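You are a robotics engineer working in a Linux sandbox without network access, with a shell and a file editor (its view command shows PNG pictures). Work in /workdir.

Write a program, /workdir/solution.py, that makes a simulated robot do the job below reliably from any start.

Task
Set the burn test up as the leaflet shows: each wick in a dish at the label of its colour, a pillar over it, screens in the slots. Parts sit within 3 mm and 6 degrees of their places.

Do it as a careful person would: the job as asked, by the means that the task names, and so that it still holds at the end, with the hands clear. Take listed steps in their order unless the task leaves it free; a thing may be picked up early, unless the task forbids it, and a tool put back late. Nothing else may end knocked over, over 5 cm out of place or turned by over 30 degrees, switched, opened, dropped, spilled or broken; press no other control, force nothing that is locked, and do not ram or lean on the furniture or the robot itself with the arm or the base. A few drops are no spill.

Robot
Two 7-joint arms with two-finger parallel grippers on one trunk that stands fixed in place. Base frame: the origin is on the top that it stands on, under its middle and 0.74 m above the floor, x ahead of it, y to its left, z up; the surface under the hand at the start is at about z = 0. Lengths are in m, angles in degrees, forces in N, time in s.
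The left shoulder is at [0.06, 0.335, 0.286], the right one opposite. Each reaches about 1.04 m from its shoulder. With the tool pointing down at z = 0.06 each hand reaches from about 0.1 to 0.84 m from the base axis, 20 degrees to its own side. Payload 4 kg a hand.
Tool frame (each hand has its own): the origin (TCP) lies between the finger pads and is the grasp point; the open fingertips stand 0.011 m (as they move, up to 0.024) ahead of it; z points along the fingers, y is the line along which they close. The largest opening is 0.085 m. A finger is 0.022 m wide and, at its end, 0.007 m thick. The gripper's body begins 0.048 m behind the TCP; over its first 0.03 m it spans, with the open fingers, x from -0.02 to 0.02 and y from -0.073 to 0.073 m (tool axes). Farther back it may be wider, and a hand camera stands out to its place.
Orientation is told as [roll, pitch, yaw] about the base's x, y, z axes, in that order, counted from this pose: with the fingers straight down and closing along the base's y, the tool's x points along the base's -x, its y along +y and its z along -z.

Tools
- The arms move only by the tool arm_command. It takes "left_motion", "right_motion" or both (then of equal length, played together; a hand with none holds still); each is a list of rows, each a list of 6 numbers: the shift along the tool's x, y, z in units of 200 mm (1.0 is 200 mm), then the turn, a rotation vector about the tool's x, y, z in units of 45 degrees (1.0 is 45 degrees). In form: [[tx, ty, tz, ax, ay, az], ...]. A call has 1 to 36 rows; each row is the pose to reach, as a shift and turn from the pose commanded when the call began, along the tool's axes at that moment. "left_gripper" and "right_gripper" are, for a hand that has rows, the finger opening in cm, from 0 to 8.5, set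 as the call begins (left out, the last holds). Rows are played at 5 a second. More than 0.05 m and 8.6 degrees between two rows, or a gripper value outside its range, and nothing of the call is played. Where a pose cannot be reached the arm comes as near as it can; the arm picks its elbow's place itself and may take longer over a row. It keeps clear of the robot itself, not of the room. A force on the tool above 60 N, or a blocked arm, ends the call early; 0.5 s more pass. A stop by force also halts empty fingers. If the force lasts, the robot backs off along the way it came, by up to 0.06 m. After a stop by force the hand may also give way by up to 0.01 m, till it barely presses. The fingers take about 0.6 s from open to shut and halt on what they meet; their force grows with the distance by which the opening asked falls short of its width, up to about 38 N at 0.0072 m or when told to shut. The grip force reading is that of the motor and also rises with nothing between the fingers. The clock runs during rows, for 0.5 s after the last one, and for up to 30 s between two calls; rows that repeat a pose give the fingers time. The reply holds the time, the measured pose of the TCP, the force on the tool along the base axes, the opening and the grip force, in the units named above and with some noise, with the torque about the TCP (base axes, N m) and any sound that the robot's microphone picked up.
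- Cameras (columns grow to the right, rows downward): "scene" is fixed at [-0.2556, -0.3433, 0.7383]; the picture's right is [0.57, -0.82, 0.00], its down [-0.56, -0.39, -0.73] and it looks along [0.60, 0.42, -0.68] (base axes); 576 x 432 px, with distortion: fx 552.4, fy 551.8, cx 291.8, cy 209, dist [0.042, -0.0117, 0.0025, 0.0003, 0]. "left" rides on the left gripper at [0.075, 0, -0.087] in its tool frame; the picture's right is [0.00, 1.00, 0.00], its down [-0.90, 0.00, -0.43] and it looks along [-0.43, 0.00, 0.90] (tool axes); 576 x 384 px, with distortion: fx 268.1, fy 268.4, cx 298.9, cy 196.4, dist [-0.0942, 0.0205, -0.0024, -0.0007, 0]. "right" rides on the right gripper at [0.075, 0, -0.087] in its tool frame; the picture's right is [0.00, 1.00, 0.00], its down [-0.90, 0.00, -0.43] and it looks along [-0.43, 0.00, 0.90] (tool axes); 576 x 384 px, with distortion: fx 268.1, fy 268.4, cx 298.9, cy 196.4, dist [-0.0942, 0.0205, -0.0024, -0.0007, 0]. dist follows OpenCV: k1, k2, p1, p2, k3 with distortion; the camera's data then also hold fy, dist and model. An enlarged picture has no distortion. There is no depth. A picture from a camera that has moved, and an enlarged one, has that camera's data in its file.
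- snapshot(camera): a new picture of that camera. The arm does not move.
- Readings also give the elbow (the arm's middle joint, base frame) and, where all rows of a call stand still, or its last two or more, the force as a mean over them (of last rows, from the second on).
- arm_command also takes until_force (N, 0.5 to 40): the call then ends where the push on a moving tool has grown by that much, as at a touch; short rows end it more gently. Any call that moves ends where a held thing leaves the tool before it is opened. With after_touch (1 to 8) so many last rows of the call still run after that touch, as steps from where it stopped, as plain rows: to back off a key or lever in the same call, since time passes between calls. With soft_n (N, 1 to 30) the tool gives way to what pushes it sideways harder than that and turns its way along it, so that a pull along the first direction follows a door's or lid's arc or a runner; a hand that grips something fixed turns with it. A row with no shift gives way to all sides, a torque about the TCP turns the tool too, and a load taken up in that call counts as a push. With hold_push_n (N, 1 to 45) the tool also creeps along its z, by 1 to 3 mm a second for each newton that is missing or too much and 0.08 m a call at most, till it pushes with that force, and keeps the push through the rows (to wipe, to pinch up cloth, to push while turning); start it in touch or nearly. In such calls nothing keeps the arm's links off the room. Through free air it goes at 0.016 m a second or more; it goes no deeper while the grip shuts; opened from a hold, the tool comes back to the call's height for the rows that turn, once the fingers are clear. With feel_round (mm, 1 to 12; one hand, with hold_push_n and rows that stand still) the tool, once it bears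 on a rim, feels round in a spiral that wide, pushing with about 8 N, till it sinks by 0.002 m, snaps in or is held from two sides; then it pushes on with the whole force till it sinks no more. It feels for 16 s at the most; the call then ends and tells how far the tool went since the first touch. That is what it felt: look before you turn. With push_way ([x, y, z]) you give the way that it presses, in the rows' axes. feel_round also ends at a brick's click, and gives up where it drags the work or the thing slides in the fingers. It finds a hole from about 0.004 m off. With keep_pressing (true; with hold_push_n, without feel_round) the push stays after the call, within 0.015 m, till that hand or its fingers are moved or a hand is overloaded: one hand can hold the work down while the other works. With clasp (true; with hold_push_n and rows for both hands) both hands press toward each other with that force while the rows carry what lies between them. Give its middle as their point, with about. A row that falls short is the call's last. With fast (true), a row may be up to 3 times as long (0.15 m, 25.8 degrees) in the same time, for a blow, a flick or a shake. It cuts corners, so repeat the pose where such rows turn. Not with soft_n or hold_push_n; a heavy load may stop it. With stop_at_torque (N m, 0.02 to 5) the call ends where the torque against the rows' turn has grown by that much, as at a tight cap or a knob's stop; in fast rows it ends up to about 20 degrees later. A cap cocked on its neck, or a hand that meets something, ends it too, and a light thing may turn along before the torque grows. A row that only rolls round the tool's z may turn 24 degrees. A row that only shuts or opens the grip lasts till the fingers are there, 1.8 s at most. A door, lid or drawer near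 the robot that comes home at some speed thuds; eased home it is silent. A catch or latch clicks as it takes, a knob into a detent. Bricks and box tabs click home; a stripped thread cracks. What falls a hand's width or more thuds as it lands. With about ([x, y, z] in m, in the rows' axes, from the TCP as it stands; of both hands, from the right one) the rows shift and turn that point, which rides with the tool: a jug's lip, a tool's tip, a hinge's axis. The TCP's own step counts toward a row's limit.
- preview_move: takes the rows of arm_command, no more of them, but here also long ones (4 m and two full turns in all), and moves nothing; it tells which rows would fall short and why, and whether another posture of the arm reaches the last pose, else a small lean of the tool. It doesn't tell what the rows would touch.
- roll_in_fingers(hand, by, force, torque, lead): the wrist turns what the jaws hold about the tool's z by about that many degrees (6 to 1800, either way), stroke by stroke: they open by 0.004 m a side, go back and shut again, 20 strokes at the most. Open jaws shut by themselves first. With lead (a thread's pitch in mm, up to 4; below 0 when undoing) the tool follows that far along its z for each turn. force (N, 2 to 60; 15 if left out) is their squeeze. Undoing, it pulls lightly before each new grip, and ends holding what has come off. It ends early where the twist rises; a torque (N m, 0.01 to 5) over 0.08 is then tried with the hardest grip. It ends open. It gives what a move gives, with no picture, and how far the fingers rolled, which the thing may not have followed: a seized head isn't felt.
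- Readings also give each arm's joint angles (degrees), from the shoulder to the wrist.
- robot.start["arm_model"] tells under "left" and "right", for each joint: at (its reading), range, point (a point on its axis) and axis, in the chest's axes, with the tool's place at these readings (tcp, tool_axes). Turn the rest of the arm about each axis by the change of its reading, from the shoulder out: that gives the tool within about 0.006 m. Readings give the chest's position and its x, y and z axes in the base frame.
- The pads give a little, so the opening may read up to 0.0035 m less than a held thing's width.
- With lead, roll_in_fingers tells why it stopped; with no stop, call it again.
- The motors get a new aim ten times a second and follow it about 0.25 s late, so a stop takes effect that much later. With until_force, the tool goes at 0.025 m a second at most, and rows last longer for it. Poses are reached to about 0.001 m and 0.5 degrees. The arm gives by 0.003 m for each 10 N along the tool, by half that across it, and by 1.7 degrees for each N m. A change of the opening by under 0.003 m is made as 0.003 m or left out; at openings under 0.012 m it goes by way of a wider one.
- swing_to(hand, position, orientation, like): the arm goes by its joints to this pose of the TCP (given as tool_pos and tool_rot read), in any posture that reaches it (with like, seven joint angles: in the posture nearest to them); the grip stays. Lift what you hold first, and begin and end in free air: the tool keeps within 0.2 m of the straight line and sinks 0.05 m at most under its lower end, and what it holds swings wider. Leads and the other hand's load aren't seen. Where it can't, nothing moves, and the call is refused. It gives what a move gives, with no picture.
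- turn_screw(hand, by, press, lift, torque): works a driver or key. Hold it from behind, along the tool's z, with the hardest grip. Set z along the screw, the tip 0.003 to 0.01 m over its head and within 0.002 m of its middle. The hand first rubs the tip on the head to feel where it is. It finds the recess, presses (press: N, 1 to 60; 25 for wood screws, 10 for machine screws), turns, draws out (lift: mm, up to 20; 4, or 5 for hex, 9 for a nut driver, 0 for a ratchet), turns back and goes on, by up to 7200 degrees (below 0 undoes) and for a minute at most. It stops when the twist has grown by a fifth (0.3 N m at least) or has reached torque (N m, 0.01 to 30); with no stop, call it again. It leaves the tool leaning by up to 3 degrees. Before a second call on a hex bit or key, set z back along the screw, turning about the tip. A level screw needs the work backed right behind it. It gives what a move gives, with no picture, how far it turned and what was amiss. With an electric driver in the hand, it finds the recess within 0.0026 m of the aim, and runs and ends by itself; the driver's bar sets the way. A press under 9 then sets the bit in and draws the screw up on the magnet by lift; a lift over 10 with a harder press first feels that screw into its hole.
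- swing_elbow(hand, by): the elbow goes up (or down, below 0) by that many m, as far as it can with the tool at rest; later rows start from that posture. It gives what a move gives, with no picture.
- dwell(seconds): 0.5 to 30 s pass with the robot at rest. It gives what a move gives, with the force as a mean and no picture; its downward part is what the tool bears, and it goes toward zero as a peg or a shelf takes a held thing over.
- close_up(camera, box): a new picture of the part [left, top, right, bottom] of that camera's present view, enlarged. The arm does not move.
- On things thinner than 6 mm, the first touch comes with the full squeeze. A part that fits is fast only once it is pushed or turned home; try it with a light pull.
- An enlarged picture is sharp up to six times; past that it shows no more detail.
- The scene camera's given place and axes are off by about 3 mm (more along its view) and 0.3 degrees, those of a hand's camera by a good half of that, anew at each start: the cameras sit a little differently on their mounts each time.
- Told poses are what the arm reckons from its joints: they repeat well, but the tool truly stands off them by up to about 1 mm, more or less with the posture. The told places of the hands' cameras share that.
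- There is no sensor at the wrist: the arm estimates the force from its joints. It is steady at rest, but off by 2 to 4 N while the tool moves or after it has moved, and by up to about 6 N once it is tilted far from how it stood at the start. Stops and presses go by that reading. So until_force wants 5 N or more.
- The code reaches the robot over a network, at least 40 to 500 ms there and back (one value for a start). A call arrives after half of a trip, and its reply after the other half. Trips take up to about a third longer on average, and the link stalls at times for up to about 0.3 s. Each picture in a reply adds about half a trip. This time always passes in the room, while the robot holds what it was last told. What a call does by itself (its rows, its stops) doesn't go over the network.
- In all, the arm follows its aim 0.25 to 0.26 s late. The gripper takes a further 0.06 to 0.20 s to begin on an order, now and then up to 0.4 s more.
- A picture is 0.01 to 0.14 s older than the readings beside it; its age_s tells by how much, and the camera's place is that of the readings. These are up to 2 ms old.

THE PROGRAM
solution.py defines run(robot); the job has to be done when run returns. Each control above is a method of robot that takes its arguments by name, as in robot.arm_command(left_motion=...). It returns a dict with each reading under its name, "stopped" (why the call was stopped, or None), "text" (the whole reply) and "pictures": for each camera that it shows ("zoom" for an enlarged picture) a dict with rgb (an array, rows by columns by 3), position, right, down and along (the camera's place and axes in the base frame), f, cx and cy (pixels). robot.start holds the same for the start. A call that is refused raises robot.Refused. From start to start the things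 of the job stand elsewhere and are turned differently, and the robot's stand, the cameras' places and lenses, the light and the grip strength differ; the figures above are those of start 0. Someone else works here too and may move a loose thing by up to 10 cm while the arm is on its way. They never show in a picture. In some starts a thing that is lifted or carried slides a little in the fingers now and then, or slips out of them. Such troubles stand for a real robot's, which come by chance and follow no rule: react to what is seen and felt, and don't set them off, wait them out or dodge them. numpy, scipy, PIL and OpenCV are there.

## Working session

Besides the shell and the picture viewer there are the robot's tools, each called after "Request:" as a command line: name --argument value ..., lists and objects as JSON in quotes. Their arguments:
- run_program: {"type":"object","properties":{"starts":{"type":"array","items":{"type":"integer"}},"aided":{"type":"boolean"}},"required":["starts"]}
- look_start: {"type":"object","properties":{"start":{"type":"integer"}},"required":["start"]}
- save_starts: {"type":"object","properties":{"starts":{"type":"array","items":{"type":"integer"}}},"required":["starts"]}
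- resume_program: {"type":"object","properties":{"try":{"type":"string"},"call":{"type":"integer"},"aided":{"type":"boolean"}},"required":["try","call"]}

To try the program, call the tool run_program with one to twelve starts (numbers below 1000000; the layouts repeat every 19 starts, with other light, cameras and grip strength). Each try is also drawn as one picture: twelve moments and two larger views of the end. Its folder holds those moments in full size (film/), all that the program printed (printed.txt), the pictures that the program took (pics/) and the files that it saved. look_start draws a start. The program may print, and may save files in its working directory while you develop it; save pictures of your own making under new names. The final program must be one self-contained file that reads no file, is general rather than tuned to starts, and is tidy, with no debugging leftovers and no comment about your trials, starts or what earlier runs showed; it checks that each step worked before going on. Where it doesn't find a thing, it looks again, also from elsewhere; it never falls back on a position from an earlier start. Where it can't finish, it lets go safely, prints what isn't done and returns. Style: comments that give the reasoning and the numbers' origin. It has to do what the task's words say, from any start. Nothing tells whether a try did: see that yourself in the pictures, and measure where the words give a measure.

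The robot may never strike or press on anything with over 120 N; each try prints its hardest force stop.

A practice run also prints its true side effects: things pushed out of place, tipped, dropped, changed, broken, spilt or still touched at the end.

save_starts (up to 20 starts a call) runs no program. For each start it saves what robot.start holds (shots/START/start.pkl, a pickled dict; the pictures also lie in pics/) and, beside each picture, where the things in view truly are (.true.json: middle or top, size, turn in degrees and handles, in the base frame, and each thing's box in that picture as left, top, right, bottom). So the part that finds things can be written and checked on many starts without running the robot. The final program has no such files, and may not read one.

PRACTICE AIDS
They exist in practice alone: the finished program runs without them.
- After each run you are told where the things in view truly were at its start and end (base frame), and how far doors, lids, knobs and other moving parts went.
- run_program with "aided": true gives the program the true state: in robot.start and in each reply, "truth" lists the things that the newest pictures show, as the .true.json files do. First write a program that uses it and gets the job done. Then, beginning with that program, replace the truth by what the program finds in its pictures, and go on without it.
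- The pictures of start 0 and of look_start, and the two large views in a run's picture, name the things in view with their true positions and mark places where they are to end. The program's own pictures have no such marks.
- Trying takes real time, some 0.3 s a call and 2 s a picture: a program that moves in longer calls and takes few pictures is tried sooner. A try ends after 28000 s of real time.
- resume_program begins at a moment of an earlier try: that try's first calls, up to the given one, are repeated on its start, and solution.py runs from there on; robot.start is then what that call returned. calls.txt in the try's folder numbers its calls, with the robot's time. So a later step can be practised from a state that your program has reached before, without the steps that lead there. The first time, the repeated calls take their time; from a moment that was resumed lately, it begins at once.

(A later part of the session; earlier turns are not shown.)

```bash
cd /workdir; ls; ls runs | tail -20; wc -l src/*.py; cat runs/027_start63/log.txt | head -150
```

```text
dev
pics
runs
shots
solution.py
src
start0
view
018_start50
018_start52
019_start45
020_start45
021_start45
022_start45
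023_start50
024_start43
025_start50
026_start43
027_start57
027_start58
027_start59
027_start60
027_start61
027_start62
027_start63
027_start64
027_start65
027_start66
  174 src/a_head.py
  296 src/b_fit.py
  317 src/c_find.py
  134 src/d_room.py
  166 src/e_arm.py
  367 src/f_plan.py
  416 src/g_job.py
 1870 total
   8.1    swing#2 l [440. 480. 320.] dq 2
  30.5    swing#17 r [ 440. -160.  320.] dq 1
  54.2    swing#31 l [335.  208.4 160. ] dq 1
  59.4    swing#33 l [335.  208.4 160. ] dq 2
  64.5    swing#35 l [335.  208.4 160. ] dq 2
  68.2    swing#37 l [330. 520. 360.] dq 5
  71.5    swing#38 r [335.  208.4 160. ] dq 2
  76.6    swing#40 r [335.  208.4 160. ] dq 1
  81.3    swing#42 r [335.  208.4 160. ] dq 0
  81.3 GATHER [('dish', [468.0, 429.0, 16.0], 14), ('dish', [328.0, 447.0, 19.0], 0), ('dish', [251.0, 412.0, 19.0], 0), ('blue wick', [432.0, 545.0, 43.0], 0), ('green wick', [363.0, 539.0, 43.0], 0), ('red wick', [257.0, 586.0, 6.0], 97), ('pillar', [241.0, -16.0, 35.0], 0), ('pillar', [268.0, -127.0, 34.0], 0), ('pillar', [293.0, -68.0, 35.0], 0), ('screen', [422.0, -85.0, 56.0], 1), ('screen', [358.0, -77.0, 56.0], 2)]
  81.3 SURVEY [('dish', [468.0, 429.0, 16.0], 14), ('dish', [328.0, 447.0, 19.0], 0), ('dish', [251.0, 412.0, 19.0], 0), ('blue wick', [432.0, 545.0, 43.0], 0), ('green wick', [363.0, 539.0, 43.0], 0), ('red wick', [257.0, 586.0, 6.0], 97), ('pillar', [241.0, -16.0, 35.0], 0), ('pillar', [268.0, -127.0, 34.0], 0), ('pillar', [293.0, -68.0, 35.0], 0), ('screen', [422.0, -85.0, 56.0], 1), ('screen', [358.0, -77.0, 56.0], 2)]
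  81.3 PLAN dish left lean -10 tilt 14 cost 0.5 [468.2 429.2  16.4] -> [429.1 177.6  25. ] 
 113.6    swing#44 r [ 360. -300.  360.] dq 9
 116.2    swing#45 l [476.  430.7 160. ] dq 2
 117.4    mv#46 l [475.4 430.5  87.6] e [-0.6 -0.2 -0.6] 0.3deg F [-1.9  0.5  0.5] gap 85.3 q [-12  35   2 103  -1  47   4] 
 117.4   fit v18 dish 0.83 moved [-0.3  0.1 -0.2] 0.5deg 
 119.1    mv#48 l [475.5 430.4  88. ] e [-0.6 -0.   0. ] 0.3deg F [-1.3  0.7 -0.5] gap 68.5 q [-12  35   2 103  -1  47   3] 
 122.0    mv#49 l [471.5 429.6  37.5] e [-0.5 -0.3 -0.6] 0.3deg F [-0.1  0.3  0.1] gap 68.5 q [-12  40   2 105  -1  39   3] 
 123.7    mv#50 l [472.1 430.   38. ] e [ 0.1  0.1 -0.1] 0.3deg F [-0.5 -0.1 -0.4] gap 53.9 q [-12  40   2 105  -1  39   3] 
 129.9    mv#51 l [428.1 176.7  76.9] e [ 0.   0.4 -0.4] 0.2deg F [-1.2  0.  -2.2] gap 53.9 q [ 46  32  22 116  -4  32 -76] 
 129.9   fit v19 dish 0.77 moved [ 0.2 -0.6 -2.1] 1.3deg  HELD
 129.9   slab v19 0.82 n76 [-0.2 -0.1  0. ] 0.14deg
 131.5    mv#53 l [427.4 176.3  62.9] e [-0.5 -0.2  0.2] 0.3deg F [-0.8  0.9 -1. ] gap 53.9 q [ 44  34  20 117  -5  29 -75] 
 131.5   fit v20 dish 0.77 moved [-0.  -0.1 -0.2] 0.2deg  HELD
 131.5   slab v20 0.85 n76 [-0.4  0.2  0.1] 0.15deg
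 132.7    mv#55 l [427.5 176.4  62.8] e [-0.1 -0.4 -0.1] 0.1deg F [-0.7  1.4 -1.2] gap 53.9 q [ 44  34  20 117  -5  29 -75] 
 135.6    mv#56 l [428.1 176.5  48.8] e [ 0.5 -0.3  1.7] 0.4deg F [-0.1  0.4  2.4] gap 53.6 q [ 43  36  20 118  -6  26 -74] 
 135.6   lower -> -0.1
 137.3    mv#57 l [427.4 177.1  46.8] e [-0.2  0.3 -0.3] 0.3deg F [-0.4  0.7 -1.1] gap 67.9 q [ 43  36  20 118  -6  27 -74] 
 138.8    mv#58 l [423.3 170.4  96.2] e [ 0.3 -0.4 -0.3] 0.2deg F [-0.8 -0.5 -0.8] gap 67.9 q [ 47  30  22 116  -4  35 -76] 
 140.8    mv#59 l [422.6 171.1  96.4] e [-0.4  0.3 -0.1] 0.3deg F [-0.9 -0.8 -0.6] gap 85.3 q [ 47  30  22 116  -4  35 -76] 
 140.8 INSPECT ['dish']
 142.0    mv#60 l [423.1 171.2 160.4] e [0.1 0.4 0.4] 0.2deg F [-0.7 -0.4 -1. ] gap 85.3 q [ 49  22  25 111   0  46 -78] 
 144.0    swing#61 l [429.1 177.6 160. ] dq 1
 149.4    swing#64 l [429.1 177.6 160. ] dq 1
 154.8    swing#67 l [429.1 177.6 160. ] dq 1
 154.8   slab v21 0.84 n652 [-0.3 -0.  -0.2] 0.01deg
 154.8   fit v22 dish 0.80 moved [-0.4 -0.3  0.1] 0.2deg  CHECK n3
 154.8 PLAN dish left lean 10 tilt 0 cost 0.5 [327.5 447.3  19. ] -> [336.9 216.3  25. ] 
 159.8    swing#70 l [336.4 452.5 160. ] dq 1
 161.1    mv#71 l [336.1 452.4  90.2] e [-0.3 -0.1 -0.3] 0.3deg F [-1.5 -1.  -1.1] gap 85.3 q [-24  27   1 121  -2  42  -3] 
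 161.1   fit v27 dish 0.85 moved [-0.2  0.  -0.1] 0.1deg 
 162.7    mv#73 l [336.2 452.4  90.4] e [-0.  -0.2 -0. ] 0.1deg F [-1.6 -0.8 -0.9] gap 67.9 q [-24  27   1 121  -2  42  -3] 
 165.6    mv#74 l [328.5 448.3  40.8] e [-0.2  0.1 -0.4] 0.1deg F [-1.4  0.1 -0.3] gap 67.9 q [-24  33   1 125  -2  32  -3] 
 167.3    mv#75 l [328.5 448.4  41. ] e [-0.2  0.2 -0.2] 0.0deg F [-1.5  0.2 -0.2] gap 53.9 q [-24  33   1 125  -2  32  -3] 
 170.8    mv#76 l [337.9 215.8  77. ] e [-0.5  0.1 -0.3] 0.1deg F [ 0.5  0.  -1.5] gap 53.9 q [ 13  29 -13 122   9  40  -9] 
 170.8   fit v28 dish 0.82 moved [ 0.4 -0.3 -0.5] 0.1deg  HELD
 170.8   slab v28 0.87 n125 [-0.2 -0.1  0. ] 0.02deg
 172.4    mv#78 l [337.7 216.4  61.3] e [-0.   0.3 -0.1] 0.1deg F [ 0.2  0.3 -0.1] gap 53.9 q [ 13  32 -12 123  10  37 -10] 
 172.4   fit v29 dish 0.83 moved [-0. -0. -0.] 0.0deg  HELD
 172.4   slab v29 0.85 n117 [-0.1 -0.2  0. ] 0.03deg
 173.6    mv#80 l [337.7 216.4  61.2] e [-0.1  0.3 -0.3] 0.1deg F [0.1 0.2 0.4] gap 53.9 q [ 13  32 -12 123  10  37 -10] 
 176.6    mv#81 l [339.3 215.1  51.2] e [ 1.5 -1.   5.4] 0.3deg F [ 0.4 -1.7  1. ] gap 53.9 q [ 14  33 -11 123  10  35 -10] TOUCH
 176.6   lower -> 3.7
 178.2    mv#82 l [338.  216.3  51.1] e [-1.3  1.2 -0.1] 0.5deg F [-0.2 -0.1  0.1] gap 68.5 q [ 14  33 -11 123  10  35 -10] 
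 179.7    mv#83 l [346.1 212.8 100.1] e [-1.   1.  -0.4] 0.4deg F [-0.9 -0.5 -0.6] gap 68.5 q [ 12  27 -13 119   8  45  -8] 
 181.6    mv#84 l [346.2 212.8  99.8] e [-0.9  1.  -0.7] 0.5deg F [-0.8 -0.6 -0.5] gap 85.3 q [ 12  27 -13 119   8  45  -8] 
 181.6 INSPECT ['dish']
 182.7    mv#85 l [345.9 212.5 159.4] e [-1.2  0.7 -0.6] 0.4deg F [-0.8  0.7 -0.6] gap 85.3 q [ 11  20 -15 115   6  56  -6] 
 188.4    swing#86 l [336.9 216.3 160. ] dq 4
 193.8    swing#89 l [336.9 216.3 160. ] dq 2
 199.2    swing#92 l [336.9 216.3 160. ] dq 2
 199.2   slab v30 0.84 n873 [-0.1 -0.1  0. ] 0.00deg
 199.2   fit v31 dish 0.78 moved [-0.4 -0.1  0.1] 0.3deg  CHECK n3
 199.2 PLAN dish right lean -20 tilt 0 cost 0.7 [250.9 412.4  19. ] -> [244.7 255.1  25. ] 
 203.4    swing#95 l [330. 520. 360.] dq 9
 207.0    swing#96 r [245.6 392.8 160. ] dq 1
 208.3    mv#97 r [245.7 393.   89.6] e [0.1 0.2 0.4] 0.2deg F [-1.5  1.6 -0.1] gap 85.3 q [76 58  0 57  0 45  0] 
 208.3   fit v36 dish 0.84 moved [ 1.4 -1.1 -0.3] 0.1deg 
 209.9    mv#99 r [247.2 391.8  88.5] e [ 0.2  0.2 -0.4] 0.2deg F [-1.1  0.  -0.1] gap 67.9 q [76 58  0 57  0 45  0] 
 212.6    mv#100 r [251.4 408.3  42. ] e [-0.   0.1  0.1] 0.2deg F [-0.1 -0.1  0.8] gap 67.9 q [76 63  0 53  0 43  0] 
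 214.5    mv#101 r [251.3 408.2  42. ] e [-0.1  0.   0.1] 0.2deg F [ 0.1 -0.1  1.4] gap 53.9 q [76 63  0 53  0 43  0] 
 219.2    mv#102 r [245.6 251.4  78.4] e [-0.3 -0.8  0.2] 0.2deg F [-0.8  1.3 -1.1] gap 53.9 q [ 52  48 -23  86   4  34  44] 
 219.2   fit v37 dish 0.73 moved [ 0.4 -0.5 -0.2] 0.4deg  HELD
 219.2   slab v37 0.74 n69 [0.  0.1 0.1] 0.07deg
 220.8    mv#104 r [245.6 251.8  62.4] e [-0.3  0.1 -0.2] 0.3deg F [-3.1  2.2  1.5] gap 53.9 q [ 52  50 -23  87   4  31  44] 
 220.8   fit v38 dish 0.73 moved [ 0.  -0.  -0.1] 0.1deg  HELD
 220.8   slab v38 0.70 n84 [-0.   0.1  0. ] 0.04deg
 222.0    mv#106 r [245.9 252.   62.4] e [ 0.1  0.2 -0.3] 0.1deg F [-2.7  1.4  1.2] gap 53.9 q [ 52  50 -23  87   4  32  44] 
 224.9    mv#107 r [246.4 250.2  52.3] e [ 0.6 -1.6  5.4] 0.2deg F [ 0.4 -0.1  0.8] gap 53.9 q [ 52  50 -23  87   4  30  44] TOUCH
 224.9   lower -> 3.6
 226.6    mv#108 r [246.1 251.8  52. ] e [-0.3  1.6 -0.3] 0.0deg F [-0.9  1.  -0.1] gap 67.9 q [ 52  51 -22  87   4  30  44] 
 228.1    mv#109 r [252.4 235.5  99.2] e [-0.6  1.5  0.1] 0.1deg F [-0.8  0.7 -0.7] gap 67.9 q [ 49  45 -24  88   4  35  45] 
 229.8    mv#110 r [252.5 235.7  99.2] e [-0.5  1.7  0.1] 0.1deg F [-1.   0.5 -0.8] gap 84.9 q [ 49  45 -24  88   4  35  45] 
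 229.8 INSPECT ['dish']
 231.0    mv#111 r [252.8 235.1 160.3] e [-0.2  1.1  0.3] 0.1deg F [-1.   1.2  0.2] gap 84.9 q [ 48  40 -26  85   3  43  44] 
 233.7    swing#112 r [244.7 255.1 160. ] dq 2
 239.2    swing#115 r [244.7 255.1 160. ] dq 0
 243.7    swing#118 r [244.7 255.1 160. ] dq 1
 243.7   slab v39 0.84 n697 [-0.1 -0.1 -0.2] 0.01deg
 243.7   fit v40 dish 0.73 moved [ 0.3 -0.2  0.5] 0.6deg  CHECK n3
 243.7 PLAN red wick left lean -90 tilt 97 cost 1.1 [256.8 586.5   6.2] -> [185.7 486.    7. ] STATION
 255.2    swing#121 r [ 360. -300.  360.] dq 7
 259.6    swing#122 l [255.9 594.5 160. ] dq 1
 260.9    mv#123 l [255.7 594.2  80.6] e [-0.2 -0.3 -0.6] 0.1deg F [ 0.  -0.9 -0.6] gap 85.3 q [-59  28  -1 121  -7  37 -33] 
 260.9   fit v45 red wick 0.72 moved [-0.3  1.   0.2] 0.3deg 
 262.6    mv#125 l [255.6 595.7  80.9] e [-0.1  0.1 -0.4] 0.3deg F [-0.1 -0.7 -0.7] gap 18.0 q [-59  28  -1 121  -7  37 -32] 
 265.3    mv#126 l [256.5 588.2  33.7] e [ 0.2 -1.  -0. ] 0.3deg F [-0.3 -0.1 -2.1] gap 18.0 q [-59  34  -2 124  -8  28 -32] 
 267.9    mv#127 l [256.6 588.9  28.2] e [ 0.3 -0.3  0.3] 0.3deg F [-0.2 -1.  -1.8] gap 18.0 q [-59  35  -2 124  -8  27 -31] 
 268.8    mv#128 l [256.6 589.1  28.3] e [ 0.3 -0.1 -0.3] 0.3deg F [-0.3 -0.9 -1.8] gap 18.0 q [-59  35  -2 124  -8  27 -31] 
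 270.5    mv#129 l [256.9 589.9  29.8] e [0.6 0.7 1.2] 0.4deg F [-0.2  0.6  2.9] gap 0.0 q [-59  35  -2 124  -8  27 -31] 
 272.8    mv#130 l [256.8 589.7  30. ] e [0.5 0.5 1.4] 0.3deg F [-0.2  0.7 -1. ] gap 18.0 q [-59  35  -2 124  -8  27 -31] 
 274.2    mv#131 l [255.5 595.8  78.2] e [-0.2  0.2  0. ] 0.3deg F [-1.3  0.6 -0.8] gap 18.0 q [-58  28   0 121  -7  36 -32] 
 276.3    mv#132 l [255.5 595.8  77.9] e [-0.2  0.2 -0.3] 0.3deg F [-1.4  0.7 -0.5] gap 85.3 q [-58  28   0 121  -7  36 -32] 
 276.3 PRINT Trouble: the fingers missed the red wick
 281.2    swing#134 l [440. 480. 320.] dq 1
 299.8    swing#149 r [ 440. -160.  320.] dq 3
 312.8 GATHER [('blue wick', [432.0, 545.0, 43.0], 0), ('green wick', [363.0, 539.0, 43.0], 0), ('red wick', [258.0, 587.0, 6.0], 97), ('pillar', [241.0, -16.0, 35.0], 0), ('pillar', [268.0, -127.0, 35.0], 0), ('pillar', [293.0, -68.0, 35.0], 0), ('screen', [358.0, -76.0, 56.0], 2), ('screen', [422.0, -84.0, 57.0], 2)]
 312.8 INSPECT ['dish', 'dish', 'dish']
 337.8    swing#163 l [336.9 216.3 160. ] dq 1
 343.7    swing#168 l [336.9 216.3 160. ] dq 0
 349.6    swing#173 l [336.9 216.3 160. ] dq 4
 349.6   slab v58 0.83 n872 [-0.1 -0.1 -0.1] 0.01deg
 349.6   fit v59 dish 0.68 moved [-0.1 -0.3 -0.3] 0.3deg  CHECK n3
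 349.6   fit v60 dish 0.79 moved [-0.5 -0.1 -0.1] 0.2deg  CHECK n3
 349.6   fit v61 dish 0.76 moved [-0.4 -0.3  0.1] 0.2deg  CHECK n3
 349.6 SURVEY [('blue wick', [432.0, 545.0, 43.0], 0), ('green wick', [363.0, 539.0, 43.0], 0), ('red wick', [258.0, 587.0, 6.0], 97), ('pillar', [241.0, -16.0, 35.0], 0), ('pillar', [268.0, -127.0, 35.0], 0), ('pillar', [293.0, -68.0, 35.0], 0), ('screen', [358.0, -76.0, 56.0], 2), ('screen', [422.0, -84.0, 57.0], 2)]
 349.6 PLAN red wick left lean -90 tilt 97 cost 1.1 [257.5 586.6   6.2] -> [185.7 486.    7. ] STATION
 359.8    swing#178 l [256.7 594.5 160. ] dq 1
 361.1    mv#179 l [257.  594.4  80.3] e [ 0.3 -0.1 -0.9] 0.3deg F [-1.2 -0.5 -0.4] gap 85.3 q [-59  28  -1 121  -7  37 -32] 
 361.1   fit v70 red wick 0.72 moved [-0.2  0.8  0.2] 0.1deg 
 362.8    mv#181 l [256.4 595.1  80.9] e [-0.  -0.3 -0.3] 0.1deg F [-0.7 -0.3 -0.9] gap 18.0 q [-59  28  -1 121  -7  37 -33] 
 365.5    mv#182 l [256.6 588.6  33.2] e [-0.5 -0.4 -0.4] 0.1deg F [-0.6  1.  -1.8] gap 18.0 q [-59  35  -2 124  -8  28 -32] 
 368.2    mv#183 l [256.8 589.1  28.1] e [-0.3  0.1  0.4] 0.1deg F [-0.8  0.6 -0.9] gap 18.0 q [-59  35  -2 124  -8  27 -32] 
 369.1    mv#184 l [256.9 589.2  28.2] e [-0.2  0.2 -0.3] 0.1deg F [-0.8  0.6 -0.9] gap 18.0 q [-59  35  -2 124  -8  27 -32] 
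 370.8    mv#185 l [257.2 590.2  30.4] e [0.1 1.2 1.9] 0.2deg F [-0.3  1.1  3.4] gap 0.0 q [-59  35  -2 124  -8  27 -32] 
 372.9    mv#186 l [257.3 590.1  30.9] e [0.2 1.1 2.4] 0.1deg F [-0.6  0.8  0. ] gap 18.0 q [-59  35  -2 123  -8  28 -32] 
 374.4    mv#187 l [256.6 595.5  78.4] e [0.2 0.1 0.3] 0.1deg F [-2.5  0.2 -1. ] gap 18.0 q [-58  28   0 121  -7  37 -32] 
 376.6    mv#188 l [256.8 595.4  78. ] e [ 0.4  0.  -0.1] 0.1deg F [-2.4  0.1 -1.2] gap 85.3 q [-58  28   0 121  -7  37 -32] 
 376.6 PRINT Trouble: the fingers missed the red wick
 384.7    swing#190 l [440. 480. 320.] dq 0
 404.2    swing#205 r [ 440. -160.  320.] dq 1
 417.2   strays wick []
 417.2 GATHER [('blue wick', [432.0, 546.0, 43.0], 0), ('green wick', [363.0, 539.0, 43.0], 0), ('red wick', [250.0, 586.0, 6.0], 97), ('pillar', [241.0, -16.0, 35.0], 0), ('pillar', [293.0, -69.0, 35.0], 0), ('pillar', [268.0, -128.0, 35.0], 0), ('screen', [358.0, -77.0, 56.0], 2), ('screen', [422.0, -85.0, 56.0], 2)]
 417.2 INSPECT ['dish', 'dish', 'dish']
 443.9    swing#219 l [336.9 216.3 160. ] dq 1
 449.8    swing#224 l [336.9 216.3 160. ] dq 1
 455.8    swing#229 l [336.9 216.3 160. ] dq 2
 455.8   slab v83 0.82 n872 [-0.1 -0.2 -0.1] 0.01deg
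 455.8   fit v84 dish 0.70 moved [-0.1 -0.3 -0.3] 0.2deg  CHECK n3
 455.8   fit v85 dish 0.78 moved [-0.5 -0.1 -0.1] 0.2deg  CHECK n3
 455.8   fit v86 dish 0.75 moved [-0.4 -0.4  0.1] 0.2deg  CHECK n3
 455.8 SURVEY [('blue wick', [432.0, 546.0, 43.0], 0), ('green wick', [363.0, 539.0, 43.0], 0), ('red wick', [250.0, 586.0, 6.0], 97), ('pillar', [241.0, -16.0, 35.0], 0), ('pillar', [293.0, -69.0, 35.0], 0), ('pillar', [268.0, -128.0, 35.0], 0), ('screen', [358.0, -77.0, 56.0], 2), ('screen', [422.0, -85.0, 56.0], 2)]
 455.8 PLAN red wick left lean -90 tilt 97 cost 1.5 [249.7 586.2   6. ] -> [185.7 486.    7. ] STATION
 465.4    swing#234 l [231.  595.2 160. ] dq 2
 467.4    mv#235 l [231.6 595.9  77.9] e [0.6 0.7 0.5] 0.1deg F [-0.9  0.6 -0.6] gap 85.3 q [-74  27  -1 128 -31  32  13] 
 467.4   fit v95 red wick 0.69 moved [-0.5  0.8  0.2] 0.2deg 
 469.0    mv#237 l [230.6 596.2  77.8] e [0.1 0.1 0.4] 0.2deg F [-1.   0.9 -1.1] gap 17.7 q [-75  27  -1 128 -31  32  13] 
 471.7    mv#238 l [243.  589.1  31.7] e [-0.   0.1  0.2] 0.2deg F [-1.3 -0.7 -1.2] gap 17.7 q [-76  35  -6 130 -36  22  18] 
 474.4    mv#239 l [242.9 589.3  28.2] e [-0.1  0.3  2.6] 0.2deg F [-1.  -0.9  4.8] gap 17.7 q [-76  36  -7 130 -37  21  18] 
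```

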